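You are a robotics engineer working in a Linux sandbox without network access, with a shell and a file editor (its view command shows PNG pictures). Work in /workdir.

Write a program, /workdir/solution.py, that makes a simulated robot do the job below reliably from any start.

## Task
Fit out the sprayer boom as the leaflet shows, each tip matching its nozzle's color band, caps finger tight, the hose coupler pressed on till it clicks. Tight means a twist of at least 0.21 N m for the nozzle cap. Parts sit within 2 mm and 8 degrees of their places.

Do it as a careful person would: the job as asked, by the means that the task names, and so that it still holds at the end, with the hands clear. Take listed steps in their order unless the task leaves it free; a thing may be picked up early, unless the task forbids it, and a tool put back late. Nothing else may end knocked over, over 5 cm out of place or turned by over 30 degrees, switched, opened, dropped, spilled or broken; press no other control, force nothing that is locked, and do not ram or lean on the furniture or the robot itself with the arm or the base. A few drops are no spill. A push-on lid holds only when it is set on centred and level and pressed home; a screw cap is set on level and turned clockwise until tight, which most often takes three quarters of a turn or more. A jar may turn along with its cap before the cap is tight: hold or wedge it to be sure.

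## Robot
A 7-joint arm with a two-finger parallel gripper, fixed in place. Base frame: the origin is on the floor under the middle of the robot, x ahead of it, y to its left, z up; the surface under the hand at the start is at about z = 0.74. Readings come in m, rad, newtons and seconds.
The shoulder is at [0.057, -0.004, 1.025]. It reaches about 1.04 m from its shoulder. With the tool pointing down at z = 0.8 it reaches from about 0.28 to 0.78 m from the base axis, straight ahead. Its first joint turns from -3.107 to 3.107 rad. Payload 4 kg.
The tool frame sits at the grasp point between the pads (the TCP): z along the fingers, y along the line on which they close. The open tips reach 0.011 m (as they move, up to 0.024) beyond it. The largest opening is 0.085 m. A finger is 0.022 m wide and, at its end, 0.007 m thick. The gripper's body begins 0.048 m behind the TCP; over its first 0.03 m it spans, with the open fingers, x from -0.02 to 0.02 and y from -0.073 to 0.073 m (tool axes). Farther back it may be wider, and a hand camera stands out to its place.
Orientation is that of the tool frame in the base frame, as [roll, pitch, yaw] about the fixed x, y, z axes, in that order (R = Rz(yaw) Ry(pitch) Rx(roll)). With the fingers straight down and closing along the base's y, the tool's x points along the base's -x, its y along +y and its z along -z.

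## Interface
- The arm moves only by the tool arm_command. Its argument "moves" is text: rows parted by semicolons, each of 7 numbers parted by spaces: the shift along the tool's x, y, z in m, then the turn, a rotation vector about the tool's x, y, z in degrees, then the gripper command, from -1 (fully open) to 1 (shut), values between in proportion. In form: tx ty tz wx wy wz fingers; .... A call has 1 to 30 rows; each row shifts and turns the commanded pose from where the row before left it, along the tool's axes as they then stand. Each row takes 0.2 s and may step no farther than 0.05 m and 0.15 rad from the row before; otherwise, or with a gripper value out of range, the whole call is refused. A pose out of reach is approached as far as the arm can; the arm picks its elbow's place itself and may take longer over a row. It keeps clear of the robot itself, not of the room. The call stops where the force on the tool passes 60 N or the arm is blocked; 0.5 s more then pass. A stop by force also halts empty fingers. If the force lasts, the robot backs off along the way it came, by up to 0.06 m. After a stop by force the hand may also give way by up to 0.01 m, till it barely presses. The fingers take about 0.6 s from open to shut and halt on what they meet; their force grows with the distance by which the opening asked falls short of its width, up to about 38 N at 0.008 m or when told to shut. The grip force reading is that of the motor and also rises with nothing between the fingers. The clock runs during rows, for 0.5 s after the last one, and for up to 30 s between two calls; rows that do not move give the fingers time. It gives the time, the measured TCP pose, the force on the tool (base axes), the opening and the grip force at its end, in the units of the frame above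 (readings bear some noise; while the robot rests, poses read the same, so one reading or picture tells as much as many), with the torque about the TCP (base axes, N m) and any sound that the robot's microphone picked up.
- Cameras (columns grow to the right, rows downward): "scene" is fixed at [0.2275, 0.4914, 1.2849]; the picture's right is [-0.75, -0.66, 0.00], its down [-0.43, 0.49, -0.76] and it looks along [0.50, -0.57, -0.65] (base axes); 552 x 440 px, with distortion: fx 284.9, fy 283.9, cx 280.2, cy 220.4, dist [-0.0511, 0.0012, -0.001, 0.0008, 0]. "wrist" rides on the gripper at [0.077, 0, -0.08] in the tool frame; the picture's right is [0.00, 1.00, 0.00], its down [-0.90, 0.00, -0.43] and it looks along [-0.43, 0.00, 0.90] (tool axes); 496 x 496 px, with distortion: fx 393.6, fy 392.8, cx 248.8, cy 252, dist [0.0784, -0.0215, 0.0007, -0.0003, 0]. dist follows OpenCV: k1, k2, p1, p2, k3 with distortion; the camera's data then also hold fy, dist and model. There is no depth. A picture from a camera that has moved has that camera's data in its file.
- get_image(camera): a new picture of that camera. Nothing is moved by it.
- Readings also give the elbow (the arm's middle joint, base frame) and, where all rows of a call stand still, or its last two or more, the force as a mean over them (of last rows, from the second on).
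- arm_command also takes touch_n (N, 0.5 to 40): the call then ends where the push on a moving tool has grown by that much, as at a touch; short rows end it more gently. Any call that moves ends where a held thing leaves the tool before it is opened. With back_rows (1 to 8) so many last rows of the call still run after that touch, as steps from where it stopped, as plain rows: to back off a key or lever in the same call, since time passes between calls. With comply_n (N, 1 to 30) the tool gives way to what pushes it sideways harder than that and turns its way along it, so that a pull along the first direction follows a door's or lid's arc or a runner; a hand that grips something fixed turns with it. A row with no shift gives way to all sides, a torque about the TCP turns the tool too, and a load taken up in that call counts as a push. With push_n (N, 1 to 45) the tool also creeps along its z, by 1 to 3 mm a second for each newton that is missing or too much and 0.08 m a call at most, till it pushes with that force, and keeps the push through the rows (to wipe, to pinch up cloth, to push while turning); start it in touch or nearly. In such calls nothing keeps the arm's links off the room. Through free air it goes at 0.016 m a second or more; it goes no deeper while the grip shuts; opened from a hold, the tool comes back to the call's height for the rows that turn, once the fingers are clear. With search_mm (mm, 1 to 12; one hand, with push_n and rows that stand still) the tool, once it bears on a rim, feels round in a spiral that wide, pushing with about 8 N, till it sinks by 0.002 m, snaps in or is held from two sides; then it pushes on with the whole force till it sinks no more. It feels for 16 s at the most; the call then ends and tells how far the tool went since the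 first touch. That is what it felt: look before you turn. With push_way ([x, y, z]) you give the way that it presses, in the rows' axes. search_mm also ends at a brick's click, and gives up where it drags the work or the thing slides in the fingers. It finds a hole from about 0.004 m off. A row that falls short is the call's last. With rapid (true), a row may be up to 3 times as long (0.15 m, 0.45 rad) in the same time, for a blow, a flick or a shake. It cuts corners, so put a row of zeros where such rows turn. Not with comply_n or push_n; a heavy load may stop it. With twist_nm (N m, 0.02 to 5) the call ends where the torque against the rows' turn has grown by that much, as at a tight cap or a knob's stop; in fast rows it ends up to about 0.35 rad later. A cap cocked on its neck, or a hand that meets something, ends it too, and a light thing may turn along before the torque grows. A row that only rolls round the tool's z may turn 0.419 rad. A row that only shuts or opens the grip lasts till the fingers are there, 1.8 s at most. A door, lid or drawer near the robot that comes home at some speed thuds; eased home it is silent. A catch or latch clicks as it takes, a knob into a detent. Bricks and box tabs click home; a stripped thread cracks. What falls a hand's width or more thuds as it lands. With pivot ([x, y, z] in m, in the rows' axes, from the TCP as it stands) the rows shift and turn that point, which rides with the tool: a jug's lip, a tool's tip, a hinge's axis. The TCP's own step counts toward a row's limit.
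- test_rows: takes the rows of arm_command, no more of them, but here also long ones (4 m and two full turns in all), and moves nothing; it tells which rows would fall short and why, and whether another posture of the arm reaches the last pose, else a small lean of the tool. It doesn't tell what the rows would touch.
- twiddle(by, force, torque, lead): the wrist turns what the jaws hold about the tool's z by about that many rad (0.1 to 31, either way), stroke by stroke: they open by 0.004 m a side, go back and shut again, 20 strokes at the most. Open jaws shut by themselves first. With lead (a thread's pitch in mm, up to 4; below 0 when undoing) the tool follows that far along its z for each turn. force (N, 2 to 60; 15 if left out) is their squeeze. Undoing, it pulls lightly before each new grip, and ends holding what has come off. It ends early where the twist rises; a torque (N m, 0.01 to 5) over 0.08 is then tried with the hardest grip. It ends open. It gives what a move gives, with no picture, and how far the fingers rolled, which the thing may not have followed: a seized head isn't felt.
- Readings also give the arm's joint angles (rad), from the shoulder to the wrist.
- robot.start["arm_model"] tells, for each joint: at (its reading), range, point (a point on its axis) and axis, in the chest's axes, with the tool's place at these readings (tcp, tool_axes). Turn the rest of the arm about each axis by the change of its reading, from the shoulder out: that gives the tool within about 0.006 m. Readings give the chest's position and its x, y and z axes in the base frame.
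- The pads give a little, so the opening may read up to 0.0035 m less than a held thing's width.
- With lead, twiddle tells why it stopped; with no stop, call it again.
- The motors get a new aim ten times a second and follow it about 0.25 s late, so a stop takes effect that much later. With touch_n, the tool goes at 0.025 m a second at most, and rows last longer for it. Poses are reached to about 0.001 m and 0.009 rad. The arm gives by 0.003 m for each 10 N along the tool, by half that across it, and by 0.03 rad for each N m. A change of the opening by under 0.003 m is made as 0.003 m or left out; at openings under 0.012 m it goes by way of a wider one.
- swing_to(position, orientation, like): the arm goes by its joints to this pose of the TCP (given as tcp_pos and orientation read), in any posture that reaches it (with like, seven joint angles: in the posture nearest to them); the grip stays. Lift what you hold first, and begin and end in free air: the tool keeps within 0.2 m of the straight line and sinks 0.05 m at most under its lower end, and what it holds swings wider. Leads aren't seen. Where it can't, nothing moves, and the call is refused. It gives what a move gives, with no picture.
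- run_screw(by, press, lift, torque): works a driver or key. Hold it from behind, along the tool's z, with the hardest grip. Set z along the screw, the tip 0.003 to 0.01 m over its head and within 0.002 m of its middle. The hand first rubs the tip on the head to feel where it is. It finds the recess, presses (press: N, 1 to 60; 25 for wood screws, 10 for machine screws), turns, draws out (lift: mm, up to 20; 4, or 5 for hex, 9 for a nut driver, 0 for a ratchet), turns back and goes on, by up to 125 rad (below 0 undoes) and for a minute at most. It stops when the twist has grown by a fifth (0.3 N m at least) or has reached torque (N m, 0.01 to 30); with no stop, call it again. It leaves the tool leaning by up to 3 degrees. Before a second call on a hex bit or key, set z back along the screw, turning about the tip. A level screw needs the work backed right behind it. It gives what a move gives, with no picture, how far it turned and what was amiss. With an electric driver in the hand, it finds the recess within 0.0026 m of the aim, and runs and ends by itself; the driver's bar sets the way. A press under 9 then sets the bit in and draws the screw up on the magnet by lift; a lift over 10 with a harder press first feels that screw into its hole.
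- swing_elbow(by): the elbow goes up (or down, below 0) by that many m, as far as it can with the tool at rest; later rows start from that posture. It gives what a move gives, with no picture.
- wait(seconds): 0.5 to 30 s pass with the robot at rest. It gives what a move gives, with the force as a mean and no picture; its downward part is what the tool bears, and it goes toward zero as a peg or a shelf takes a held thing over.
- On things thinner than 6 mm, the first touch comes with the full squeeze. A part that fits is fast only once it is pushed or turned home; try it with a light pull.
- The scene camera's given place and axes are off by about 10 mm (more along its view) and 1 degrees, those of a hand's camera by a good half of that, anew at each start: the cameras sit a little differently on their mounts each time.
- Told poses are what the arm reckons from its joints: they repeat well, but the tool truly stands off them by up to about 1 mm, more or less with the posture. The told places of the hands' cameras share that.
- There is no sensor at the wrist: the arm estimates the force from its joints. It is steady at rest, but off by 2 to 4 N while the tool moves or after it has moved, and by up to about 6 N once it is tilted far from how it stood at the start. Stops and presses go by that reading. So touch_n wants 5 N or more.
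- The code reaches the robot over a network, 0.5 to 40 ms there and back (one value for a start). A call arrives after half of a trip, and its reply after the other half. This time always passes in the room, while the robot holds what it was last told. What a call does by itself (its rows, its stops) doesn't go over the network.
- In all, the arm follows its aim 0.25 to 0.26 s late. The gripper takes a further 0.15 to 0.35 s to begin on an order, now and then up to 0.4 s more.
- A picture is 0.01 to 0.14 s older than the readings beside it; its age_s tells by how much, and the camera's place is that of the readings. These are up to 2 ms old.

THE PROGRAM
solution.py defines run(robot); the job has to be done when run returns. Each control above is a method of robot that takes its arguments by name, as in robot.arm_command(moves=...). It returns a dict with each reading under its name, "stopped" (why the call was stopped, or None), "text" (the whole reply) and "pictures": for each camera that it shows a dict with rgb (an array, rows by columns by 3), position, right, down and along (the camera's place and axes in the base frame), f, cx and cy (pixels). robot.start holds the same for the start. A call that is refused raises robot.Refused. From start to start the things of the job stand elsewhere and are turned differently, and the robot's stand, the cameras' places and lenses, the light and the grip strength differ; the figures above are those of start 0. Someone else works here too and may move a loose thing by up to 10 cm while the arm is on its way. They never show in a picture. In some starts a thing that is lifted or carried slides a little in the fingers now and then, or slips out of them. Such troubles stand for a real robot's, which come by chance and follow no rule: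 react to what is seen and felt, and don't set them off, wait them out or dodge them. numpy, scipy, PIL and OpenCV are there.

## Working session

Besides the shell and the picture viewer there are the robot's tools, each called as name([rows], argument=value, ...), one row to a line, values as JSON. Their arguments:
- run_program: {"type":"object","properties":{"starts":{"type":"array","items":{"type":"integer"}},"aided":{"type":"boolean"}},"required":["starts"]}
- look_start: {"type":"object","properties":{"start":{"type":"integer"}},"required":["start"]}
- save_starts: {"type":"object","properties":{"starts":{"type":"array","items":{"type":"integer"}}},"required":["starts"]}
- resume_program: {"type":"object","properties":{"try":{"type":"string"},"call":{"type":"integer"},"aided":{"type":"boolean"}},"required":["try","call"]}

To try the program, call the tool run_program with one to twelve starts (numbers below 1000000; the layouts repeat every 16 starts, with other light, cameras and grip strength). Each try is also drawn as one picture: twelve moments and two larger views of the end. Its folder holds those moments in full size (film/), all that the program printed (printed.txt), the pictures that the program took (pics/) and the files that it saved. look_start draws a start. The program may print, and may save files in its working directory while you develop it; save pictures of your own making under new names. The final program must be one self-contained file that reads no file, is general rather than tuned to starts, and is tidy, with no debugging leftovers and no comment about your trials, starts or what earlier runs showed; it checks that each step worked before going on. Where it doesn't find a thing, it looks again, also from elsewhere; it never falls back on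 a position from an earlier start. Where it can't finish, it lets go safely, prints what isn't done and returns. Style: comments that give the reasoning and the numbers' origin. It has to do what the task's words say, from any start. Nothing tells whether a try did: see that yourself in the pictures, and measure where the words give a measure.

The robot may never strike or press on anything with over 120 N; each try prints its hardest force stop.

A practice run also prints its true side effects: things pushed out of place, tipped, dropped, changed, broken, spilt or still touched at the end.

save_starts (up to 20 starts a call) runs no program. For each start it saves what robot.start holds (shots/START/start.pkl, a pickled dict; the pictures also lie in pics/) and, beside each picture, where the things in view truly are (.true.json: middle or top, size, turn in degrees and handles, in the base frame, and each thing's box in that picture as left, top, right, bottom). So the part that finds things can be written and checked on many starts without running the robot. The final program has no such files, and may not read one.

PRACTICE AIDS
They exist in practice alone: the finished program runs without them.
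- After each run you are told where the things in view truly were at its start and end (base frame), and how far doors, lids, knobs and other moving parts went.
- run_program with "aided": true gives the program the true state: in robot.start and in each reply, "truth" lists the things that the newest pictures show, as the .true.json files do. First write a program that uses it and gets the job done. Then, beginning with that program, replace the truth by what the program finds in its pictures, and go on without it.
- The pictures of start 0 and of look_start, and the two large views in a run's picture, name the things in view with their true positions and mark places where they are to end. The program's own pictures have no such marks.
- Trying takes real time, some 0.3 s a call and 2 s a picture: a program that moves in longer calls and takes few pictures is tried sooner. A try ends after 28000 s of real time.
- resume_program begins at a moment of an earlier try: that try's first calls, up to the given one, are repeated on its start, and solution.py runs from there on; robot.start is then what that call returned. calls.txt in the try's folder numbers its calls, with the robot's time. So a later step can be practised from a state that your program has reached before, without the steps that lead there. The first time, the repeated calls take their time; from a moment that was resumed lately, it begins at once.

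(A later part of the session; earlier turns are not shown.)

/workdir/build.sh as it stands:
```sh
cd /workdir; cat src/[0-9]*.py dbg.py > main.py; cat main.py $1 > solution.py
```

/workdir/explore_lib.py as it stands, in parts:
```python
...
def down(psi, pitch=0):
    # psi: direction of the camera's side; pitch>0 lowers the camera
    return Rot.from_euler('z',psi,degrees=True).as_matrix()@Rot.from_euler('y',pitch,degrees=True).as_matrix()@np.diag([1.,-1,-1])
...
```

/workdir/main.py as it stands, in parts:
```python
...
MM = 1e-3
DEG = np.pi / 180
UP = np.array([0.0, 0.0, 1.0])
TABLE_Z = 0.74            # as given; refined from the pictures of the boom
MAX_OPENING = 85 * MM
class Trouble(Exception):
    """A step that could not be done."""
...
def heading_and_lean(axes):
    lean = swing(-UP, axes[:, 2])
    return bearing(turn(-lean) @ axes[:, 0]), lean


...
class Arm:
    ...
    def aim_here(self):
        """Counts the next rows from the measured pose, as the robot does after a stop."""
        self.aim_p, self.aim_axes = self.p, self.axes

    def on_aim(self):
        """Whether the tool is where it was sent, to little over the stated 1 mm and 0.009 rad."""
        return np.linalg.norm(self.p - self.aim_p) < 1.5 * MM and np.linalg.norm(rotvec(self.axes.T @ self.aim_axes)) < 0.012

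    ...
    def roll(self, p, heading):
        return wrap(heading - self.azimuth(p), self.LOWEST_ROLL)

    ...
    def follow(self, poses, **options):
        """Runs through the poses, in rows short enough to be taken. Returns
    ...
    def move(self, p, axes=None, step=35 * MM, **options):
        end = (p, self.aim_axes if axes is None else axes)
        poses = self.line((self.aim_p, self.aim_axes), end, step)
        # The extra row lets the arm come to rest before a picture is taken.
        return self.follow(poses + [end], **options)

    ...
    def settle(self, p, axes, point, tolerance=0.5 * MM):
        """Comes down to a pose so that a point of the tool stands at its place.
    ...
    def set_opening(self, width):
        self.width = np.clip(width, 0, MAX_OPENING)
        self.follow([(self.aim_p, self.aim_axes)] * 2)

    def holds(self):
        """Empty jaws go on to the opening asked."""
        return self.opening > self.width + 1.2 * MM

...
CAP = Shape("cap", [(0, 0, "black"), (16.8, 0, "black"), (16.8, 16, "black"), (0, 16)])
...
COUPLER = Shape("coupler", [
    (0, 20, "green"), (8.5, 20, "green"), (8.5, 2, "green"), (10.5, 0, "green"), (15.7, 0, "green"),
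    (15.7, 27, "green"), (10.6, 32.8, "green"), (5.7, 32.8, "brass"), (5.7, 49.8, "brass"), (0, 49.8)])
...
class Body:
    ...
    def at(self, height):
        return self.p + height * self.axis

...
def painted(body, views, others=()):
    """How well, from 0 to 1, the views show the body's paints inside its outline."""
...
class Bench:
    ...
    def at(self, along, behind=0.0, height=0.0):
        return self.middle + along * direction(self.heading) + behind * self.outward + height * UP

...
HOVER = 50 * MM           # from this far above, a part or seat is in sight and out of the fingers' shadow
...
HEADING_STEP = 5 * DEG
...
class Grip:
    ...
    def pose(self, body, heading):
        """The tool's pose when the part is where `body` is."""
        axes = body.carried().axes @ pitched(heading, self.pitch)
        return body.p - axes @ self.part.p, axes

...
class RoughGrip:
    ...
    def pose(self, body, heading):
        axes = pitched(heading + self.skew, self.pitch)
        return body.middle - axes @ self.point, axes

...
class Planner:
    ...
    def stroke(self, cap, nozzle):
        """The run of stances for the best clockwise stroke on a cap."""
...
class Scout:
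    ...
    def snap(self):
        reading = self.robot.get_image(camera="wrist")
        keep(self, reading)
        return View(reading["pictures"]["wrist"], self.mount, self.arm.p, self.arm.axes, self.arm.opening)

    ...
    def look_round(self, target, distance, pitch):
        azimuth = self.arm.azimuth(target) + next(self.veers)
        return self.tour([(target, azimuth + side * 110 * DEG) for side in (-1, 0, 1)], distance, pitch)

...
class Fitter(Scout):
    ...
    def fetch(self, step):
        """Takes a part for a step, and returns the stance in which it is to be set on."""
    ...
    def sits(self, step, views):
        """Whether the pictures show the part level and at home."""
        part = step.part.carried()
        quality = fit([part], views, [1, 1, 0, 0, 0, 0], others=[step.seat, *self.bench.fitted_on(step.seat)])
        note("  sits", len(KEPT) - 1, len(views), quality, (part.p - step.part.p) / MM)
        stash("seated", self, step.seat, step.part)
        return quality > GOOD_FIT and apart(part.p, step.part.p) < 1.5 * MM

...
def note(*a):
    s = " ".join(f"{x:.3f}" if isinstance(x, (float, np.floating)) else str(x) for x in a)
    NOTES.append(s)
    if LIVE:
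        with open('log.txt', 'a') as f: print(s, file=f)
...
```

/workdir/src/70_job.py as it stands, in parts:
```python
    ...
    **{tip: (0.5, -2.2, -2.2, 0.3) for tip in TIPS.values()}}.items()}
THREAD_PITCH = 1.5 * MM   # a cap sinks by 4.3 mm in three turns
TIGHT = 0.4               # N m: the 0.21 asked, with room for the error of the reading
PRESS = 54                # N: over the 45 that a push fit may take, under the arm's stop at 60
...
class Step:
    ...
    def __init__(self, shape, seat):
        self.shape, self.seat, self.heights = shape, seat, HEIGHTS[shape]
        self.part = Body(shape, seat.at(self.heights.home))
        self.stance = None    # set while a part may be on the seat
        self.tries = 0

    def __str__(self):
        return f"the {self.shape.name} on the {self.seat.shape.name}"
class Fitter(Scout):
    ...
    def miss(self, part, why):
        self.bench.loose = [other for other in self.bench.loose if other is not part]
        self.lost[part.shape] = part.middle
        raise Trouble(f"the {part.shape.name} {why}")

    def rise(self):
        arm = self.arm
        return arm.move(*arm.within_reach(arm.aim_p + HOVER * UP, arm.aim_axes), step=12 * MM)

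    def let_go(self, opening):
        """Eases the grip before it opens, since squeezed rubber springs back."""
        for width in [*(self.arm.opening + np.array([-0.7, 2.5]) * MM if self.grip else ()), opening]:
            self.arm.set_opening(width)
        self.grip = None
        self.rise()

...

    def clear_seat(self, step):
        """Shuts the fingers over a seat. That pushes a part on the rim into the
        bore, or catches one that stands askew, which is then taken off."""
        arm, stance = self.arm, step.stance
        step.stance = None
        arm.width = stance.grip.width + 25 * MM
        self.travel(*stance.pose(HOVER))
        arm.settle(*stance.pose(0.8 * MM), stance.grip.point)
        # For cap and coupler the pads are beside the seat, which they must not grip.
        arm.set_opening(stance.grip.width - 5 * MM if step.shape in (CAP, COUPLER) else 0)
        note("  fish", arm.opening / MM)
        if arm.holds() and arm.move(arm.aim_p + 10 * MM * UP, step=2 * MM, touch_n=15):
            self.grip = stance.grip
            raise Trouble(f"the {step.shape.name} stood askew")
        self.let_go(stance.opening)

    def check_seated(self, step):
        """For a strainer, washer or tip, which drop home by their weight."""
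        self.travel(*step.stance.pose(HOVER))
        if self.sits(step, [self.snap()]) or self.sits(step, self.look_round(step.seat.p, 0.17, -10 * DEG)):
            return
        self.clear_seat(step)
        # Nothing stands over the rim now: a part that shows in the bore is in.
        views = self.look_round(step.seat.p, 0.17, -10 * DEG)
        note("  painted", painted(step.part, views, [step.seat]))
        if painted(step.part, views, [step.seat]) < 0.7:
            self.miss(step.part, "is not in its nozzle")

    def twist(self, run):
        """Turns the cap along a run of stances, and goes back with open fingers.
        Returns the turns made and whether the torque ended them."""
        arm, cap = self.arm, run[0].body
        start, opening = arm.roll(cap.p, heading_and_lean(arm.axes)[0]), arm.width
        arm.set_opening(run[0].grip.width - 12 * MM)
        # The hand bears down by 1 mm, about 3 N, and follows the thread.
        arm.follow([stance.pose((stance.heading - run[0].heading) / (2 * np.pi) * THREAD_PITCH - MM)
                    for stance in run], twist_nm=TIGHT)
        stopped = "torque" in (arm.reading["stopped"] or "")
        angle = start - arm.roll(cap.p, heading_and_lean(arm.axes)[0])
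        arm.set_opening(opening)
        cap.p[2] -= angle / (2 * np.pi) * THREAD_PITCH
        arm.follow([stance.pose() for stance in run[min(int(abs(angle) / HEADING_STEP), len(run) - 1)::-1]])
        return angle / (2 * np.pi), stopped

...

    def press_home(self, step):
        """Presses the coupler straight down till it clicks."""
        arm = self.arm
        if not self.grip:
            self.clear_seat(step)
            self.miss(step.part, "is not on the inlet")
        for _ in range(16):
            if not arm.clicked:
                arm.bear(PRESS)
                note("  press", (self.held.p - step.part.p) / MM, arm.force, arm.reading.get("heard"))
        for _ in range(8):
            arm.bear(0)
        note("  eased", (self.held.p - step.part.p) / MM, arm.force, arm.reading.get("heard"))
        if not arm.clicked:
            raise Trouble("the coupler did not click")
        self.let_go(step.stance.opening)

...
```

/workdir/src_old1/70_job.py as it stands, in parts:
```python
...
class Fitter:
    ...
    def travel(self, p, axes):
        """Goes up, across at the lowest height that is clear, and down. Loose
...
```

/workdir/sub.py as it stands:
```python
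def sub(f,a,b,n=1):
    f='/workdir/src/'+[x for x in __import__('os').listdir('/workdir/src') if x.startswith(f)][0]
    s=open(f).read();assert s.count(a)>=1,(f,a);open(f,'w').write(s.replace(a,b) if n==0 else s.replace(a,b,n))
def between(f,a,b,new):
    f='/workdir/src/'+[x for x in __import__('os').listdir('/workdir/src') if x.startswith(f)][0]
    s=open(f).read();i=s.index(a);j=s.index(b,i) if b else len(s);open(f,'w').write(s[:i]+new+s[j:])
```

```bash
cd /workdir && cat exp_cap.py; ls runs | tail -8; for d in $(ls runs | grep ^040); do echo == $d; grep -vE "settle|relocate|held|sits" runs/$d/log.txt | tail -42 | cut -c1-200; break; done
```

```text
def tighten(self, step):
    arm = self.arm
    run = self.planner.stroke(step.stance.body.carried(), step.seat); cap = run[0].body
    opening = arm.width = min(stance.opening for stance in run)
    self.travel(*run[0].pose(HOVER)); arm.settle(*run[0].pose(), run[0].grip.point)
    turns = 0
    while turns < 2.65:
        turns += self.twist(run[:max(3, int((2.72 - turns) * 72) + 1)])[0]
    def yaw():
        t = [t for t in self.robot.get_image(camera="wrist")["truth"] if t["name"] == "nozzle cap" and apart(np.array(t["centre"]), cap.p) < .01]
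        return t[0]["yaw"]
    y = yaw(); total = 0; still = 0; note("CAP turns", turns, "pitch", run[0].grip.pitch / DEG)
    while still < 8 and total < 500:
        arm.set_opening(run[0].grip.width - 12 * MM); still = min(still, 3)
        for k, stance in enumerate(run):
            arm.follow([stance.pose(-MM)]); y1 = yaw(); d = (y - y1 + 180) % 360 - 180; y = y1; total += d; still = still + 1 if d < 1.5 else 0
            m = (np.array(arm.reading["moment"]) + np.cross(arm.p - cap.p, arm.force))[2]
            note("CAP", f"{total:.0f}:{m:.2f}" + (arm.reading.get("heard") or ""))
            if still >= 8: break
        arm.set_opening(opening); arm.follow([s.pose() for s in run[k::-1]]); note("CAP |")
    self.rise(); self.steps = []
    self.travel(at_height(arm.shoulder + 0.4 * direction(arm.azimuth(arm.p)), 1.1), hand_axes(arm.azimuth(arm.p)))
Fitter.tighten = tighten
039_start49
039_start65
039_start81
039_start97
040_start17
040_start19
040_start25
040_start29
== 040_start17
CAP 88:0.12
CAP 93:0.12
CAP 98:0.13
CAP |
CAP 98:0.16
CAP 103:0.19
CAP 108:0.23
CAP 113:0.19
CAP 118:0.15
CAP 123:0.30
CAP 128:0.38
CAP 133:0.34
CAP 138:0.26
CAP 143:0.26
CAP 145:0.34
CAP 146:0.42
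CAP 147:0.33
CAP 147:0.25
CAP 149:0.31
CAP 153:0.44
CAP 157:0.45
CAP 161:0.45
CAP 164:0.45
CAP 167:0.69
CAP 169:0.47
CAP |
CAP 170:-0.05
CAP 174:0.40
CAP 179:0.52
CAP 182:0.54
CAP 186:0.61
CAP 188:0.76
CAP 189:0.74
CAP 189:0.52
CAP 189:0.35
CAP 189:0.14
CAP 189:0.42
CAP 189:0.98
CAP 189:0.72
CAP 189:0.55
CAP |
PRINT The boom is fitted out.
```

```bash
cd /workdir && sh build.sh && for d in $(ls runs | grep ^040); do echo == $d; grep -E "^CAP" runs/$d/log.txt | sed 's/CAP //' | tr '\n' ' ' | cut -c1-1500; echo; done; for d in $(ls runs | grep ^028 | head -4); do echo == $d; grep -E "turns|stroke" runs/$d/log.txt | sed 's/ *turns //' | tr '\n' ';' | cut -c1-900; echo; done
```

```text
== 040_start17
turns 2.718 pitch -28.000 0:0.19 5:0.22 10:0.09 15:0.03 19:-0.02 24:0.00 29:0.16 35:0.12 39:0.14 44:0.12 49:0.08 54:0.15 59:0.02 64:0.07 68:0.10 73:0.12 78:0.00 83:0.09 88:0.12 93:0.12 98:0.13 | 98:0.16 103:0.19 108:0.23 113:0.19 118:0.15 123:0.30 128:0.38 133:0.34 138:0.26 143:0.26 145:0.34 146:0.42 147:0.33 147:0.25 149:0.31 153:0.44 157:0.45 161:0.45 164:0.45 167:0.69 169:0.47 | 170:-0.05 174:0.40 179:0.52 182:0.54 186:0.61 188:0.76 189:0.74 189:0.52 189:0.35 189:0.14 189:0.42 189:0.98 189:0.72 189:0.55 | 

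== 040_start19
turns 2.664 pitch -28.000 0:0.08 5:0.09 10:0.03 15:-0.03 20:0.13 25:0.07 30:0.13 36:0.12 40:0.11 46:0.03 51:-0.06 56:-0.11 61:-0.08 66:-0.12 71:-0.12 76:-0.09 81:-0.13 85:-0.01 90:-0.10 95:-0.04 100:0.10 105:0.19 110:0.09 115:0.05 120:-0.02 | 120:-0.04 125:0.10 130:0.17 135:0.18 140:0.13 145:0.11 150:0.00 155:0.01 160:-0.03 165:0.02 170:0.08 175:0.07 180:0.07 185:0.14 188:-0.05 191:0.19 192:-0.02 192:0.09 192:0.00 194:0.35 196:0.39 198:0.44 199:0.21 199:0.27 199:0.15 | 199:0.04 203:0.13 206:0.13 206:0.13 207:0.71 208:0.61 208:0.62 208:0.43 208:0.09 208:0.02 208:0.43 | 

== 040_start25
turns 2.708 pitch -0.000 0:0.10 5:0.07 10:0.03 16:-0.02 20:0.05 25:0.02 30:-0.07 36:0.00 40:0.07 45:0.04 50:-0.06 55:-0.04 60:0.06 65:-0.01 71:0.05 76:-0.04 81:-0.01 86:-0.05 91:-0.12 96:0.04 101:-0.09 106:-0.09 111:-0.00 116:0.12 121:-0.10 126:0.03 131:-0.00 136:-0.10 141:0.06 146:0.06 151:0.08 156:0.33 161:0.15 164:0.55 165:0.51 165:0.53 165:0.30 165:0.23 165:0.49 166:0.65 167:0.69 167:0.51 | 

== 040_start29
turns 2.706 pitch -10.000 0:-0.08 5:0.16 10:0.15 15:0.20 20:0.16 25:0.00 30:0.14 35:0.14 40:-0.11 45:-0.12 50:-0.05 55:-0.05 60:-0.04 65:0.01 70:0.16 75:0.01 79:0.05 84:0.08 90:0.18 95:-0.06 100:0.11 105:0.11 110:0.15 115:0.17 120:0.27 124:0.08 129:0.02 134:0.13 139:0.11 142:0.07 143:0.25 143:0.22 145:0.43 149:0.42 152:0.55 | 152:0.16 157:0.23 162:0.21 167:0.11 172:0.16 177:0.17 181:0.17 186:0.41 189:0.43 193:0.46 194:0.36 195:0.27 196:0.39 199:0.62 201:0.63 201:0.36 201:0.51 201:0.32 201:0.27 201:0.59 201:0.79 201:0.57 201:0.40 | 

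== 028_start17
  stroke -28.000 21;0.278 0;0.554 0;0.831 0;1.108 0;1.383 0;1.659 0;1.936 0;2.212 0;2.487 0;2.762 0;3.038 0;3.313 0;3.484 0;3.514 1;3.547 2;  stroke -0.000 63;0.861 0;1.721 0;2.583 0;3.183 1;3.200 2;  stroke -10.000 27;0.362 0;0.723 0;1.084 0;1.444 0;1.805 0;2.166 0;2.527 0;2.887 0;3.053 1;3.213 2;

== 028_start19

== 028_start20
  stroke -10.000 25;0.334 0;0.668 0;1.001 0;1.333 0;1.665 0;1.998 0;2.331 0;2.663 0;2.955 1;3.092 2;  stroke -10.000 35;0.472 0;0.944 0;1.417 0;1.889 0;2.360 0;2.831 0;3.047 1;3.156 2;  stroke -0.000 63;0.861 0;1.722 0;2.584 0;3.014 1;3.103 2;

== 028_start21
  stroke -0.000 63;0.861 0;1.724 0;2.585 0;3.082 1;3.143 2;  stroke -0.000 63;0.862 0;1.723 0;2.585 0;3.110 1;3.173 2;  stroke -0.000 63;0.861 0;1.722 0;2.584 0;2.986 1;3.111 2;
```

```bash
cd /workdir && grep -B1 -A3 "turns 3.484" runs/028_start17/log.txt | cut -c1-330; cat > /tmp/e.py <<'EOF'
import sys; sys.path.insert(0,'/workdir')
from sub import *
between('70','    def twist(self, run):','    def press_home(self, step):','''    def twist(self, step, run):
        """Turns the cap along a run of stances, and goes back with open fingers.
        Returns the angle turned, or None if the fingers found no cap."""
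        arm, first = self.arm, run[0]
        cap, opening = first.body, arm.width
        if not arm.on_aim():      # shutting off centre on a fixed thing would wrench it
            arm.aim_here()
            if not arm.settle(*first.pose(), first.grip.point):
                raise Trouble("the fingers met something beside the cap")
        start = arm.roll(cap.p, heading_and_lean(arm.axes)[0])
        arm.set_opening(first.grip.width - 12 * MM)
        if arm.reading["stopped"] or abs(arm.opening - first.grip.width) > 3.5 * MM:
            note("  no cap", arm.opening / MM)
            arm.set_opening(opening)
            return None
        # The hand bears down by 1 mm, about 3 N, and follows the thread.
        arm.follow([stance.pose((stance.heading - first.heading) / TURN * THREAD_PITCH - MM) for stance in run],
                   twist_nm=TIGHT)
        angle = start - arm.roll(cap.p, heading_and_lean(arm.axes)[0])
        arm.set_opening(opening)
        step.turned += angle
        note("  turns", step.turned / TURN, round(angle / DEG))
        cap.p = step.seat.at(max(step.heights.home, step.heights.set_on - step.turned / TURN * THREAD_PITCH))
        arm.follow([stance.pose() for stance in run[int(abs(angle) / HEADING_STEP)::-1] + [first]])
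        return angle

    def tighten(self, step):
        """Screws the cap down. Noise in the torque reading now and then stops a
        free stroke, so only three strokes in a row that stall at once count."""
        arm = self.arm
        run = self.planner.stroke(step.stance.body, step.seat)
        note("  stroke", run[0].grip.pitch / DEG, len(run))
        arm.width = min(stance.opening for stance in run)
        self.travel(*run[0].pose(HOVER))
        found, stalls = arm.settle(*run[0].pose(), run[0].grip.point), 0
        while found and stalls < 3 and step.turned < THREAD + TURN:
            angle = self.twist(step, run)
            found = angle is not None
            stalls = stalls + 1 if found and angle < STALL else 0
        if stalls == 3 and step.turned > THREAD - TURN:
            self.rise()
            return
        if stalls == 3:       # tight a whole turn early, the cap is cocked and is backed off
            arm.follow([stance.pose() for stance in run + run[-1:]])
            for _ in range(int((step.turned + TURN / 3) / HEADING_STEP / (len(run) - 1)) + 1):
                self.twist(step, run[::-1])
        self.rise()
        # A cap that is fast a whole turn past the thread's end has let the pads
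        # slip, which takes twice the twist asked.
        if not (self.clear_seat(step) and step.turned >= THREAD + TURN):
            self.miss(step.part, "is not on its nozzle")

''')
between('70','    def clear_seat(self, step):','    def check_seated(self, step):','''    def clear_seat(self, step):
        """Shuts the fingers over a seat. That pushes a part on the rim into the
        bore, or catches one that stands askew, which is then taken off.
        Returns whether they met a part that a light pull does not move."""
        arm, stance = self.arm, step.stance
        arm.width = stance.grip.width + 25 * MM
        self.travel(*stance.pose(HOVER))
        arm.settle(*stance.pose(0.8 * MM), stance.grip.point)
        # For cap and coupler the pads are beside the seat, which they must not grip.
        arm.set_opening(stance.grip.width - 5 * MM if step.shape in (CAP, COUPLER) else 0)
        note("  fish", arm.opening / MM)
        met = arm.holds()
        if met and arm.move(arm.aim_p + 10 * MM * UP, step=2 * MM, touch_n=12):
            self.grip, step.stance = stance.grip, None
            raise Trouble(f"the {step.shape.name} stood askew")
        self.let_go(stance.opening)
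        return met

''')
sub('70','''THREAD_PITCH = 1.5 * MM   # a cap sinks by 4.3 mm in three turns
''','''THREAD = 3.2 * TURN       # from setting a cap on till it is tight
THREAD_PITCH = 1.5 * MM
STALL = 18 * DEG          # the hand runs on by up to this much before a stop takes effect
''')
sub('10','''DEG = np.pi / 180
''','''DEG = np.pi / 180
TURN = 2 * np.pi
''')
sub('70','''        self.tries = 0

    def __str__''','''        self.turned = 0.0     # how far a cap has been screwed on
        self.tries = 0

    def __str__''')
EOF
python /tmp/e.py; grep -n "step.stance\b" src/70_job.py
```

```text
  STOP stopped in row 15: the force on the tool passed its limit at 117 N (the readings are from after the stop); the commanded pose is now the measured one  stops so far: 1, the hardest at 117 N stopped in row 15: the force on the tool passed its limit at 117 N (the readings are from after the stop); the  [ 0.4366 -0.6788  0.85
  turns 3.484 0
  STOP stopped in row 4: the torque grew by the amount asked; the commanded pose is now the measured one  stops so far: 1, the hardest at 117 N stopped in row 4: the torque grew by the amount asked; the commanded pose is now the measured one [ 0.4383 -0.6887  0.844 ] [-1.4  0.1 -0.1] [-1.272, 1.115, -0.188, 0.787, -0.253, 0.902,
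  turns 3.514 1
  STOP stopped in row 5: the torque grew by the amount asked; the commanded pose is now the measured one  stops so far: 1, the hardest at 117 N stopped in row 5: the torque grew by the amount asked; the commanded pose is now the measured one [ 0.4335 -0.6871  0.8392] [-0.6  1.   2.4] [-1.271, 1.117, -0.182, 0.787, -0.244, 0.915,
132:                step.stance = None
164:        arm, stance, seat = self.arm, step.stance, step.seat
198:        arm, stance = self.arm, step.stance
207:            self.grip, step.stance = stance.grip, None
214:        self.travel(*step.stance.pose(HOVER))
254:        run = self.planner.stroke(step.stance.body, step.seat)
291:        self.let_go(step.stance.opening)
294:        if not step.stance:
295:            step.stance = self.fetch(step)
299:                self.let_go(step.stance.opening)
```

```bash
cd /workdir && cat > /tmp/e.py <<'EOF'
import sys; sys.path.insert(0,'/workdir')
from sub import *
between('70','    def clear_seat(self, step):','    def twist(self, step, run):','''    def nudge(self, step):
        """Closes the fingers to a part's width over its seat, along two lines
        that cross. A part that has caught on the rim then drops in."""
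        arm, grip = self.arm, step.stance.grip
        stances = [step.stance, *filter(None, self.planner.stances(grip, step.stance.body, True, step.seat))]
        for stance in min(itertools.product(stances, stances), key=lambda pair: (
                pair[0].cost + pair[1].cost - 10 * abs(np.sin(pair[0].heading - pair[1].heading)))):
            self.straddle(stance)
            arm.set_opening(grip.width + 2 * MM)
            self.let_go(grip.width + 12 * MM)

    def straddle(self, stance):
        """Sets the fingers, wide apart, just over a seat."""
        self.arm.width = stance.grip.width + 25 * MM
        self.travel(*stance.pose(HOVER))
        self.arm.settle(*stance.pose(0.8 * MM), stance.grip.point)

    def clear_seat(self, step):
        """Shuts the fingers over a seat and takes off what stands askew there.
        Returns whether they met a part that a light pull does not move."""
        arm, stance = self.arm, step.stance
        self.straddle(stance)
        # For cap and coupler the pads are beside the seat, which they must not grip.
        arm.set_opening(stance.grip.width - 5 * MM if step.shape in (CAP, COUPLER) else 0)
        note("  fish", arm.opening / MM)
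        met = arm.holds()
        if met and arm.move(arm.aim_p + 10 * MM * UP, step=2 * MM, touch_n=12):
            self.grip, step.stance = stance.grip, None
            raise Trouble(f"the {step.shape.name} stood askew")
        self.let_go(stance.opening)
        return met

    def start_over(self, step):
        step.stance = None
        self.miss(step.part, "is not on its seat")

    def look_at_seat(self, step):
        return self.look_round(step.seat.p, 0.17, -10 * DEG)

    def check_seated(self, step):
        """For a strainer, washer or tip, which drop home by their weight."""
        self.travel(*step.stance.pose(HOVER))
        if self.sits(step, [self.snap()]) or self.sits(step, self.look_at_seat(step)):
            return
        self.nudge(step)
        note("TROUBLE nudged")
        if self.sits(step, self.look_at_seat(step)):
            return
        self.clear_seat(step)
        # Nothing stands over the rim now: a part that shows in the bore is in.
        if painted(step.part, self.look_at_seat(step), [step.seat]) < 0.7:
            self.start_over(step)

''')
sub('70','''            self.miss(step.part, "is not on its nozzle")''','''            self.start_over(step)''')
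sub('70','''            self.clear_seat(step)
            self.miss(step.part, "is not on the inlet")''','''            if self.clear_seat(step) and arm.clicked:
                return
            self.start_over(step)''')
sub('70','''            step.stance = self.fetch(step)
''','''            step.stance, step.turned = self.fetch(step), 0.0
''')
EOF
python /tmp/e.py; sh build.sh; python -c "import solution"; cat exp_w4.py; sed -n 1,75p src/35_solids.py
```

```text
def run(robot):
    import builtins
    F = Fitter(robot); F.survey(); arm, B = F.arm, F.bench; F.planner = P = Planner(arm, B, F.mount)
    rng = np.random.default_rng(); out = []
    def truth(name, p):
        return [t for t in robot.get_image(camera="wrist")["truth"] if t["name"] == name and apart(np.array(t["centre"]), p) < 0.03]
    for colour in COLOURS:
        seat = B.nozzles[colour]; v = VARIANTS[rng.integers(len(VARIANTS))]
        HOLDS[WASHER] = (17.5, 1.9, v.get("depth", 2.2))
        for shape in [STRAINER] * v.get("strainer", 1) + [WASHER]:
            step = Step(shape, seat)
            for _ in range(2):
                try:
                    step.stance = F.fetch(step)
                    if shape is WASHER: step.stance.lift += v.get("up", 0) * MM
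                    F.set_on(step)
                    if shape is WASHER:
                        if v.get("off"): arm.move(arm.aim_p + v["off"] * MM * direction(rng.uniform(0, 7)))
                        if v.get("down"): arm.move(arm.aim_p - v["down"] * MM * UP)
                        a = truth("sealing washer", seat.p); fz = arm.force[2]
                        for w in v.get("open", []): arm.set_opening(w * MM)
                    F.let_go(step.stance.opening)
                    if shape is WASHER:
                        b = truth("sealing washer", seat.p)
                        res = "ok" if b and b[0]["centre"][2] < .8255 else "ASKEW" if b else "GONE"
                        note("W", v["name"], res, colour, round(step.stance.grip.pitch / DEG), [((np.array(t["centre"]) * 1e3 - at_height(seat.p.round(2) * 1e3, 830)).round().astype(int).tolist(), t["tilt"], t["yaw"]) for t in a + b], fz)
                        out.append(NOTES[-1])
                    break
                except Trouble as e:
                    note("TROUBLE", e); F.free_hand(step); F.lost.clear()
                    if not B.parts(shape): break
    builtins.print(*[" ".join(o.split()[1:3]) for o in out], sep=";")
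    F.travel(at_height(arm.shoulder + 0.4 * direction(-1.58), 1.1), hand_axes(-1.58))
VARIANTS = [dict(name="H", up=2, off=0.6), dict(name="N", up=2, off=0.6, strainer=0)]


# ------------------------------------------------------------------ shapes

class Shape:
    """A solid of revolution. Its section runs as (radius, height, paint of the
    next face) in mm from the foot outward, up and back in."""

    def __init__(self, name, section):
        self.name = name
        self.section = np.array([corner[:2] for corner in section], float) * MM
        self.paints = np.array([corner[2] for corner in section[:-1]] + [""])
        self.radius, self.height = self.section.max(axis=0)


def tip_shape(colour):
    return Shape(f"{colour} tip", [
        (0, 0, colour), (8.8, 0, colour), (8.8, 2.3, colour), (6, 2.3, colour), (6, 13, colour),
        (4.3, 16.2, colour), (2.15, 16.2, "steel"), (0, 16.2)])


def nozzle_shape(colour):
    return Shape(f"{colour} nozzle", [
        (0, -37.1, colour), (12.65, -37.1, colour), (12.65, -23.45, colour), (12.1, -23.45, "black"),
        (12.1, 0, "black"), (10.3, 0, "black"), (9.5, -1, "black"), (9.5, -8, "black"), (7, -8, "black"),
        (7, -36, "black"), (0, -36)])


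# All sections were measured in close pictures taken from many sides.
COLOURS = ("red", "yellow", "blue")
TIPS = {colour: tip_shape(colour) for colour in COLOURS}
NOZZLES = {colour: nozzle_shape(colour) for colour in COLOURS}
STRAINER = Shape("strainer", [
    (0, 0, "steel"), (4.3, 0, "steel"), (5.2, 1.5, "steel"), (5.2, 30, "white"), (8.65, 30, "white"),
    (8.65, 32, "white"), (3.4, 32, "black"), (0, 32)])
WASHER = Shape("washer", [
    (3.8, 0, "orange"), (8.6, 0, "orange"), (8.6, 3.8, "orange"), (3.8, 3.8, "orange"), (3.8, 0)])
CAP = Shape("cap", [(0, 0, "black"), (16.8, 0, "black"), (16.8, 16, "black"), (0, 16)])
# Its holes are black on black and show too faintly to place it by, but they tell which way up it is.
HOLLOW_CAP = Shape("cap", [
    (13, 0, "white"), (16.8, 0, "white"), (16.8, 16, "white"), (6.4, 16, "steel"), (6.4, 13, "steel"),
    (13, 13, "steel"), (13, 0)])
COUPLER = Shape("coupler", [
    (0, 20, "green"), (8.5, 20, "green"), (8.5, 2, "green"), (10.5, 0, "green"), (15.7, 0, "green"),
    (15.7, 27, "green"), (10.6, 32.8, "green"), (5.7, 32.8, "brass"), (5.7, 49.8, "brass"), (0, 49.8)])
INLET = Shape("inlet", [
    (0, -8.5, "black"), (7.9, -8.5, "black"), (7.9, -6.5, "brass"), (7.9, -3.6, "brass"), (6.2, 0, "brass"),
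    (4.4, 0, "black"), (0, 0)])


class Body:
    """A shape at a place: p is the section's origin, the last of axes its axis."""

    def __init__(self, shape, p, axis=UP):
        self.shape, self.p = shape, np.array(p, float)
        self.axes = turn(angle_between(UP, axis) * direction(bearing(axis) + np.pi / 2))

    @property
    def axis(self):
        return self.axes[:, 2]

    def at(self, height):
        return self.p + height * self.axis

    @property
    def middle(self):
        return self.at(self.shape.height / 2)

    @property
    def lying(self):
        return abs(self.axis[2]) < np.cos(10 * DEG)

    @property
    def bottom(self):
        return self.p[2] + (self.shape.section @ [-np.hypot(*self.axis[:2]), self.axis[2]]).min()
```

run_program(starts=[208,209,210,211,212,213,214,215,216,217,222,223], aided=true)

```text
start 208: the program ran to its end; ended at 1143 s after 502 calls; force stops 0; side effects: none; picture: runs/041_start208/film.png
truly, at the start (base frame, m): nozzle strainer middle [0.416, 0.317, 0.756], turned -97.0 degrees; red spray tip middle [0.446, 0.166, 0.748], turned 163.0 degrees; nozzle strainer middle [0.505, 0.018, 0.756], turned -42.0 degrees; yellow spray tip middle [0.466, 0.094, 0.748], turned -65.0 degrees; nozzle strainer middle [0.5, 0.455, 0.756], turned -38.0 degrees; sealing washer middle [0.509, 0.2, 0.769], turned -94.0 degrees; blue spray tip middle [0.518, 0.076, 0.748], turned 118.0 degrees; nozzle cap middle [0.423, -0.03, 0.748], turned -149.0 degrees; nozzle cap middle [0.336, 0.036, 0.748], turned 30.0 degrees; nozzle cap middle [0.364, -0.036, 0.748], turned -162.0 degrees; hose coupler middle [0.402, 0.051, 0.755], turned -171.0 degrees; leaflet middle [0.768, 0.02, 0.873], turned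 -82.0 degrees; nozzle rack middle [0.515, 0.299, 0.756], turned -94.0 degrees
truly, at the end (base frame, m): blue spray tip middle [0.59, -0.09, 0.834], turned 23.0 degrees; nozzle cap middle [0.59, -0.09, 0.824], turned 139.0 degrees; nozzle cap middle [0.59, 0.1, 0.824], turned 0.0 degrees; nozzle cap middle [0.59, 0.29, 0.824], turned 153.0 degrees; hose coupler middle [0.59, 0.005, 0.821], turned 138.0 degrees; leaflet middle [0.768, 0.02, 0.873], turned -82.0 degrees; nozzle rack middle [0.515, 0.299, 0.756], turned -94.0 degrees

start 209: the program ran to its end; ended at 1916 s after 850 calls; force stops 0; side effects: none; picture: runs/041_start209/film.png
truly, at the start (base frame, m): nozzle strainer middle [0.333, -0.627, 0.756], turned 90.0 degrees; nozzle strainer middle [0.495, -0.494, 0.756], turned 14.0 degrees; nozzle cap middle [0.4, -0.48, 0.748], turned 161.0 degrees; nozzle cap middle [0.01, -0.566, 0.748], turned -151.0 degrees; nozzle cap middle [0.148, -0.5, 0.748], turned -55.0 degrees; hose coupler middle [0.239, -0.611, 0.755], turned 27.0 degrees
truly, at the end (base frame, m): blue spray tip middle [0.06, -0.69, 0.834], turned 71.0 degrees; nozzle cap middle [0.25, -0.69, 0.824], turned 57.0 degrees; nozzle cap middle [0.44, -0.69, 0.824], turned 151.0 degrees; nozzle cap middle [0.06, -0.69, 0.824], turned -134.0 degrees; hose coupler middle [0.155, -0.69, 0.821], turned 38.0 degrees; leaflet middle [0.333, -0.897, 0.873], turned 177.0 degrees; nozzle rack middle [0.422, -0.554, 0.756], turned 178.0 degrees

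start 210: the program ran to its end; ended at 1147 s after 511 calls; force stops 0; side effects: none; picture: runs/041_start210/film.png
truly, at the start (base frame, m): nozzle strainer middle [0.478, 0.26, 0.756], turned -36.0 degrees; red spray tip middle [0.52, -0.082, 0.748], turned -172.0 degrees; nozzle strainer middle [0.557, 0.162, 0.756], turned -33.0 degrees; yellow spray tip middle [0.61, -0.038, 0.748], turned -82.0 degrees; nozzle strainer middle [0.493, 0.329, 0.756], turned -11.0 degrees; blue spray tip middle [0.553, -0.133, 0.748], turned -134.0 degrees; nozzle cap middle [0.488, -0.181, 0.748], turned -136.0 degrees; nozzle cap middle [0.484, 0.114, 0.748], turned 13.0 degrees; nozzle cap middle [0.693, -0.207, 0.748], turned 24.0 degrees; hose coupler middle [0.641, 0.108, 0.755], turned 66.0 degrees
truly, at the end (base frame, m): blue spray tip middle [0.69, -0.089, 0.834], turned -133.0 degrees; nozzle cap middle [0.69, -0.09, 0.824], turned -172.0 degrees; nozzle cap middle [0.69, 0.29, 0.824], turned -65.0 degrees; nozzle cap middle [0.69, 0.1, 0.824], turned -12.0 degrees; hose coupler middle [0.69, 0.005, 0.821], turned 169.0 degrees; leaflet middle [0.915, 0.055, 0.873], turned -92.0 degrees; nozzle rack middle [0.617, 0.341, 0.756], turned -107.0 degrees

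start 211: the program ran to its end; ended at 1124 s after 509 calls; force stops 0; side effects: none; picture: runs/041_start211/film.png
truly, at the start (base frame, m): red spray tip middle [0.634, 0.133, 0.748], turned -163.0 degrees; nozzle strainer middle [0.626, 0.2, 0.756], turned 107.0 degrees; yellow spray tip middle [0.517, 0.254, 0.748], turned 151.0 degrees; nozzle strainer middle [0.543, 0.419, 0.756], turned 114.0 degrees; blue spray tip middle [0.537, 0.012, 0.748], turned -98.0 degrees; nozzle cap middle [0.581, 0.066, 0.748], turned 178.0 degrees; nozzle cap middle [0.554, -0.097, 0.748], turned -163.0 degrees; nozzle cap middle [0.579, 0.13, 0.748], turned -128.0 degrees; hose coupler middle [0.65, -0.162, 0.755], turned 173.0 degrees
truly, at the end (base frame, m): blue spray tip middle [0.741, -0.04, 0.834], turned -116.0 degrees; nozzle cap middle [0.74, 0.15, 0.824], turned 112.0 degrees; nozzle cap middle [0.74, 0.34, 0.824], turned 135.0 degrees; nozzle cap middle [0.74, -0.04, 0.824], turned 128.0 degrees; hose coupler middle [0.74, 0.055, 0.821], turned 130.0 degrees; leaflet middle [0.964, 0.158, 0.873], turned -82.0 degrees; nozzle rack middle [0.648, 0.359, 0.756], turned -96.0 degrees

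start 212: the program ran to its end; ended at 1238 s after 545 calls; force stops 0; side effects: none; picture: runs/041_start212/film.png
truly, at the start (base frame, m): nozzle strainer middle [0.554, 0.267, 0.756], turned -104.0 degrees; sealing washer middle [0.642, 0.168, 0.769], turned -82.0 degrees; nozzle strainer middle [0.536, 0.229, 0.756], turned 52.0 degrees; sealing washer middle [0.648, 0.129, 0.769], turned -82.0 degrees; yellow spray tip middle [0.552, 0.0, 0.748], turned -42.0 degrees; nozzle strainer middle [0.71, 0.012, 0.764], turned 8.0 degrees; sealing washer middle [0.654, 0.089, 0.769], turned -82.0 degrees; blue spray tip middle [0.501, -0.281, 0.748], turned 148.0 degrees; nozzle cap middle [0.567, -0.255, 0.748], turned 9.0 degrees; nozzle cap middle [0.601, -0.056, 0.748], turned 6.0 degrees; nozzle cap middle [0.66, -0.048, 0.748], turned 116.0 degrees; hose coupler middle [0.581, -0.195, 0.755], turned 155.0 degrees; nozzle rack middle [0.639, 0.188, 0.756], turned -82.0 degrees
truly, at the end (base frame, m): blue spray tip middle [0.74, -0.14, 0.834], turned 158.0 degrees; nozzle cap middle [0.74, 0.05, 0.824], turned 24.0 degrees; nozzle cap middle [0.74, -0.14, 0.824], turned 27.0 degrees; hose coupler middle [0.74, -0.045, 0.821], turned 139.0 degrees; nozzle rack middle [0.639, 0.188, 0.756], turned -82.0 degrees; leaflet middle [0.987, 0.11, 0.873], turned -79.0 degrees

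start 213: the program ran to its end; ended at 1358 s after 593 calls; force stops 0; side effects: none; picture: runs/041_start213/film.png
truly, at the start (base frame, m): nozzle strainer middle [0.627, 0.032, 0.756], turned -167.0 degrees; red spray tip middle [0.524, -0.247, 0.748], turned -144.0 degrees; nozzle strainer middle [0.481, 0.289, 0.756], turned 90.0 degrees; nozzle strainer middle [0.444, 0.196, 0.756], turned 19.0 degrees; blue spray tip middle [0.455, 0.124, 0.748], turned -82.0 degrees; nozzle cap middle [0.47, -0.093, 0.748], turned -145.0 degrees; nozzle cap middle [0.636, 0.182, 0.748], turned 141.0 degrees; nozzle cap middle [0.602, -0.201, 0.748], turned 79.0 degrees; hose coupler middle [0.552, 0.007, 0.755], turned -136.0 degrees; bump knob middle [0.51, -0.52, 0.751], turned -90.0 degrees; wound spool middle [0.6, -0.6, 0.765], turned -90.0 degrees
truly, at the end (base frame, m): blue spray tip middle [0.69, -0.14, 0.834], turned -118.0 degrees; nozzle cap middle [0.69, 0.24, 0.824], turned -168.0 degrees; nozzle cap middle [0.69, 0.05, 0.824], turned 86.0 degrees; nozzle cap middle [0.69, -0.14, 0.824], turned 32.0 degrees; hose coupler middle [0.69, -0.045, 0.821], turned 113.0 degrees; leaflet middle [0.926, 0.062, 0.873], turned -79.0 degrees; nozzle rack middle [0.567, 0.235, 0.756], turned -92.0 degrees

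start 214: the program ran to its end; ended at 1181 s after 573 calls; force stops 0; side effects: none; picture: runs/041_start214/film.png
truly, at the start (base frame, m): nozzle strainer middle [0.555, 0.542, 0.756], turned -102.0 degrees; sealing washer middle [0.522, 0.341, 0.769], turned -82.0 degrees; red spray tip middle [0.501, 0.111, 0.748], turned -137.0 degrees; nozzle strainer middle [0.404, 0.277, 0.756], turned 123.0 degrees; sealing washer middle [0.527, 0.301, 0.769], turned -82.0 degrees; yellow spray tip middle [0.398, 0.073, 0.748], turned 98.0 degrees; nozzle strainer middle [0.448, 0.257, 0.756], turned 102.0 degrees; sealing washer middle [0.533, 0.261, 0.769], turned -82.0 degrees; blue spray tip middle [0.447, 0.079, 0.748], turned 65.0 degrees; nozzle cap middle [0.594, -0.116, 0.748], turned -117.0 degrees; nozzle cap middle [0.416, -0.007, 0.748], turned 25.0 degrees; nozzle cap middle [0.463, 0.175, 0.748], turned -114.0 degrees; hose coupler middle [0.491, -0.086, 0.755], turned 43.0 degrees; nozzle rack middle [0.52, 0.36, 0.756], turned -82.0 degrees
truly, at the end (base frame, m): nozzle cap middle [0.416, -0.007, 0.748], turned 25.0 degrees; nozzle cap middle [0.64, 0.39, 0.824], turned -174.0 degrees; nozzle rack middle [0.52, 0.36, 0.756], turned -82.0 degrees

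start 215: the program ran to its end; ended at 1117 s after 492 calls; force stops 0; side effects: none; picture: runs/041_start215/film.png
truly, at the start (base frame, m): nozzle strainer middle [0.6, 0.328, 0.756], turned -162.0 degrees; sealing washer middle [0.511, 0.223, 0.769], turned -72.0 degrees; red spray tip middle [0.544, -0.158, 0.748], turned -126.0 degrees; nozzle strainer middle [0.716, 0.445, 0.756], turned -129.0 degrees; sealing washer middle [0.523, 0.185, 0.769], turned -72.0 degrees; yellow spray tip middle [0.51, -0.03, 0.748], turned 10.0 degrees; nozzle strainer middle [0.599, 0.431, 0.756], turned 176.0 degrees; sealing washer middle [0.536, 0.147, 0.769], turned -72.0 degrees; blue spray tip middle [0.506, 0.011, 0.748], turned -99.0 degrees; nozzle cap middle [0.607, 0.093, 0.748], turned 122.0 degrees; nozzle cap middle [0.551, 0.016, 0.748], turned -10.0 degrees; nozzle cap middle [0.594, -0.073, 0.748], turned 75.0 degrees; hose coupler middle [0.49, -0.084, 0.755], turned 98.0 degrees
truly, at the end (base frame, m): red spray tip middle [0.69, 0.34, 0.834], turned -86.0 degrees; blue spray tip middle [0.69, -0.04, 0.834], turned -68.0 degrees; nozzle cap middle [0.69, 0.15, 0.824], turned 90.0 degrees; nozzle cap middle [0.69, 0.34, 0.824], turned -57.0 degrees; nozzle cap middle [0.69, -0.04, 0.824], turned 38.0 degrees; hose coupler middle [0.69, 0.055, 0.821], turned 125.0 degrees; leaflet middle [0.875, 0.23, 0.873], turned -94.0 degrees; nozzle rack middle [0.505, 0.242, 0.756], turned -72.0 degrees

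start 216: the program ran to its end; ended at 1200 s after 537 calls; force stops 0; side effects: none; picture: runs/041_start216/film.png
truly, at the start (base frame, m): nozzle strainer middle [0.598, 0.331, 0.756], turned 125.0 degrees; red spray tip middle [0.435, -0.009, 0.748], turned -44.0 degrees; nozzle strainer middle [0.434, 0.406, 0.756], turned -22.0 degrees; nozzle strainer middle [0.61, 0.252, 0.764], turned -30.0 degrees; blue spray tip middle [0.578, 0.451, 0.748], turned 173.0 degrees; nozzle cap middle [0.547, -0.002, 0.748], turned -1.0 degrees; nozzle cap middle [0.457, 0.278, 0.748], turned -133.0 degrees; nozzle cap middle [0.502, -0.08, 0.748], turned -128.0 degrees; hose coupler middle [0.544, 0.104, 0.755], turned -131.0 degrees; bump knob middle [0.46, -0.32, 0.751], turned -90.0 degrees
truly, at the end (base frame, m): blue spray tip middle [0.64, 0.061, 0.834], turned 4.0 degrees; nozzle cap middle [0.64, 0.06, 0.824], turned -58.0 degrees; nozzle cap middle [0.64, 0.44, 0.824], turned 141.0 degrees; nozzle cap middle [0.64, 0.25, 0.824], turned -162.0 degrees; hose coupler middle [0.64, 0.155, 0.821], turned 113.0 degrees; leaflet middle [0.863, 0.255, 0.873], turned -83.0 degrees; nozzle rack middle [0.52, 0.42, 0.756], turned -90.0 degrees

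start 217: the program ran to its end; ended at 1773 s after 720 calls; force stops 0; side effects: none; picture: runs/041_start217/film.png
truly, at the start (base frame, m): nozzle strainer middle [0.523, 0.491, 0.756], turned 141.0 degrees; sealing washer middle [0.464, 0.361, 0.769], turned -89.0 degrees; red spray tip middle [0.362, 0.079, 0.748], turned -131.0 degrees; nozzle strainer middle [0.489, 0.137, 0.756], turned -76.0 degrees; sealing washer middle [0.465, 0.321, 0.769], turned -89.0 degrees; yellow spray tip middle [0.525, 0.353, 0.748], turned 170.0 degrees; nozzle strainer middle [0.388, 0.451, 0.756], turned 52.0 degrees; sealing washer middle [0.465, 0.281, 0.769], turned -89.0 degrees; blue spray tip middle [0.659, 0.232, 0.748], turned -44.0 degrees; nozzle cap middle [0.448, 0.089, 0.748], turned -68.0 degrees; nozzle cap middle [0.458, 0.001, 0.748], turned -31.0 degrees; nozzle cap middle [0.379, 0.002, 0.748], turned 90.0 degrees; hose coupler middle [0.356, 0.317, 0.755], turned -95.0 degrees; nozzle rack middle [0.464, 0.381, 0.756], turned -89.0 degrees
truly, at the end (base frame, m): red spray tip middle [0.59, 0.39, 0.834], turned -117.0 degrees; yellow spray tip middle [0.59, 0.2, 0.834], turned 20.0 degrees; nozzle cap middle [0.59, 0.39, 0.824], turned -99.0 degrees; nozzle cap middle [0.59, 0.2, 0.824], turned -59.0 degrees; nozzle cap middle [0.59, 0.01, 0.824], turned 21.0 degrees; hose coupler middle [0.59, 0.105, 0.821], turned -66.0 degrees; leaflet middle [0.827, 0.112, 0.873], turned -97.0 degrees; nozzle rack middle [0.463, 0.381, 0.756], turned -89.0 degrees

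start 222: the program ran to its end; ended at 1048 s after 476 calls; force stops 0; side effects: none; picture: runs/041_start222/film.png
truly, at the start (base frame, m): nozzle strainer middle [0.457, 0.31, 0.756], turned -115.0 degrees; red spray tip middle [0.528, -0.259, 0.748], turned 55.0 degrees; nozzle strainer middle [0.635, 0.237, 0.756], turned -36.0 degrees; sealing washer middle [0.574, 0.207, 0.769], turned -85.0 degrees; nozzle strainer middle [0.62, -0.049, 0.756], turned -172.0 degrees; sealing washer middle [0.578, 0.167, 0.769], turned -85.0 degrees; blue spray tip middle [0.572, 0.034, 0.748], turned -27.0 degrees; nozzle cap middle [0.477, -0.112, 0.748], turned 103.0 degrees; nozzle cap middle [0.506, 0.021, 0.748], turned 1.0 degrees; nozzle cap middle [0.542, -0.048, 0.748], turned 103.0 degrees; hose coupler middle [0.477, -0.048, 0.755], turned 9.0 degrees
truly, at the end (base frame, m): red spray tip middle [0.69, 0.29, 0.834], turned 99.0 degrees; yellow spray tip middle [0.691, 0.1, 0.834], turned 37.0 degrees; nozzle cap middle [0.69, 0.1, 0.824], turned 89.0 degrees; nozzle cap middle [0.69, -0.09, 0.824], turned -95.0 degrees; nozzle cap middle [0.69, 0.29, 0.824], turned 61.0 degrees; hose coupler middle [0.69, 0.005, 0.821], turned -104.0 degrees; leaflet middle [0.907, 0.154, 0.873], turned -90.0 degrees; nozzle rack middle [0.569, 0.267, 0.756], turned -85.0 degrees

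start 223: the program ran to its end; ended at 1142 s after 496 calls; force stops 0; side effects: none; picture: runs/041_start223/film.png
truly, at the start (base frame, m): nozzle strainer middle [0.604, -0.024, 0.756], turned 31.0 degrees; red spray tip middle [0.49, -0.098, 0.748], turned 53.0 degrees; nozzle strainer middle [0.452, 0.367, 0.756], turned 53.0 degrees; yellow spray tip middle [0.566, 0.069, 0.748], turned -85.0 degrees; nozzle strainer middle [0.561, 0.183, 0.756], turned 69.0 degrees; blue spray tip middle [0.604, 0.029, 0.748], turned -42.0 degrees; nozzle cap middle [0.598, 0.12, 0.748], turned -66.0 degrees; nozzle cap middle [0.468, 0.258, 0.748], turned -16.0 degrees; nozzle cap middle [0.489, 0.047, 0.748], turned -125.0 degrees; hose coupler middle [0.621, -0.148, 0.755], turned -23.0 degrees
truly, at the end (base frame, m): blue spray tip middle [0.69, -0.04, 0.834], turned -59.0 degrees; nozzle cap middle [0.69, 0.15, 0.824], turned -91.0 degrees; nozzle cap middle [0.69, -0.04, 0.824], turned -112.0 degrees; nozzle cap middle [0.69, 0.34, 0.824], turned 162.0 degrees; hose coupler middle [0.69, 0.055, 0.821], turned 136.0 degrees; leaflet middle [0.887, 0.148, 0.873], turned -90.0 degrees; nozzle rack middle [0.555, 0.345, 0.756], turned -93.0 degrees
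```

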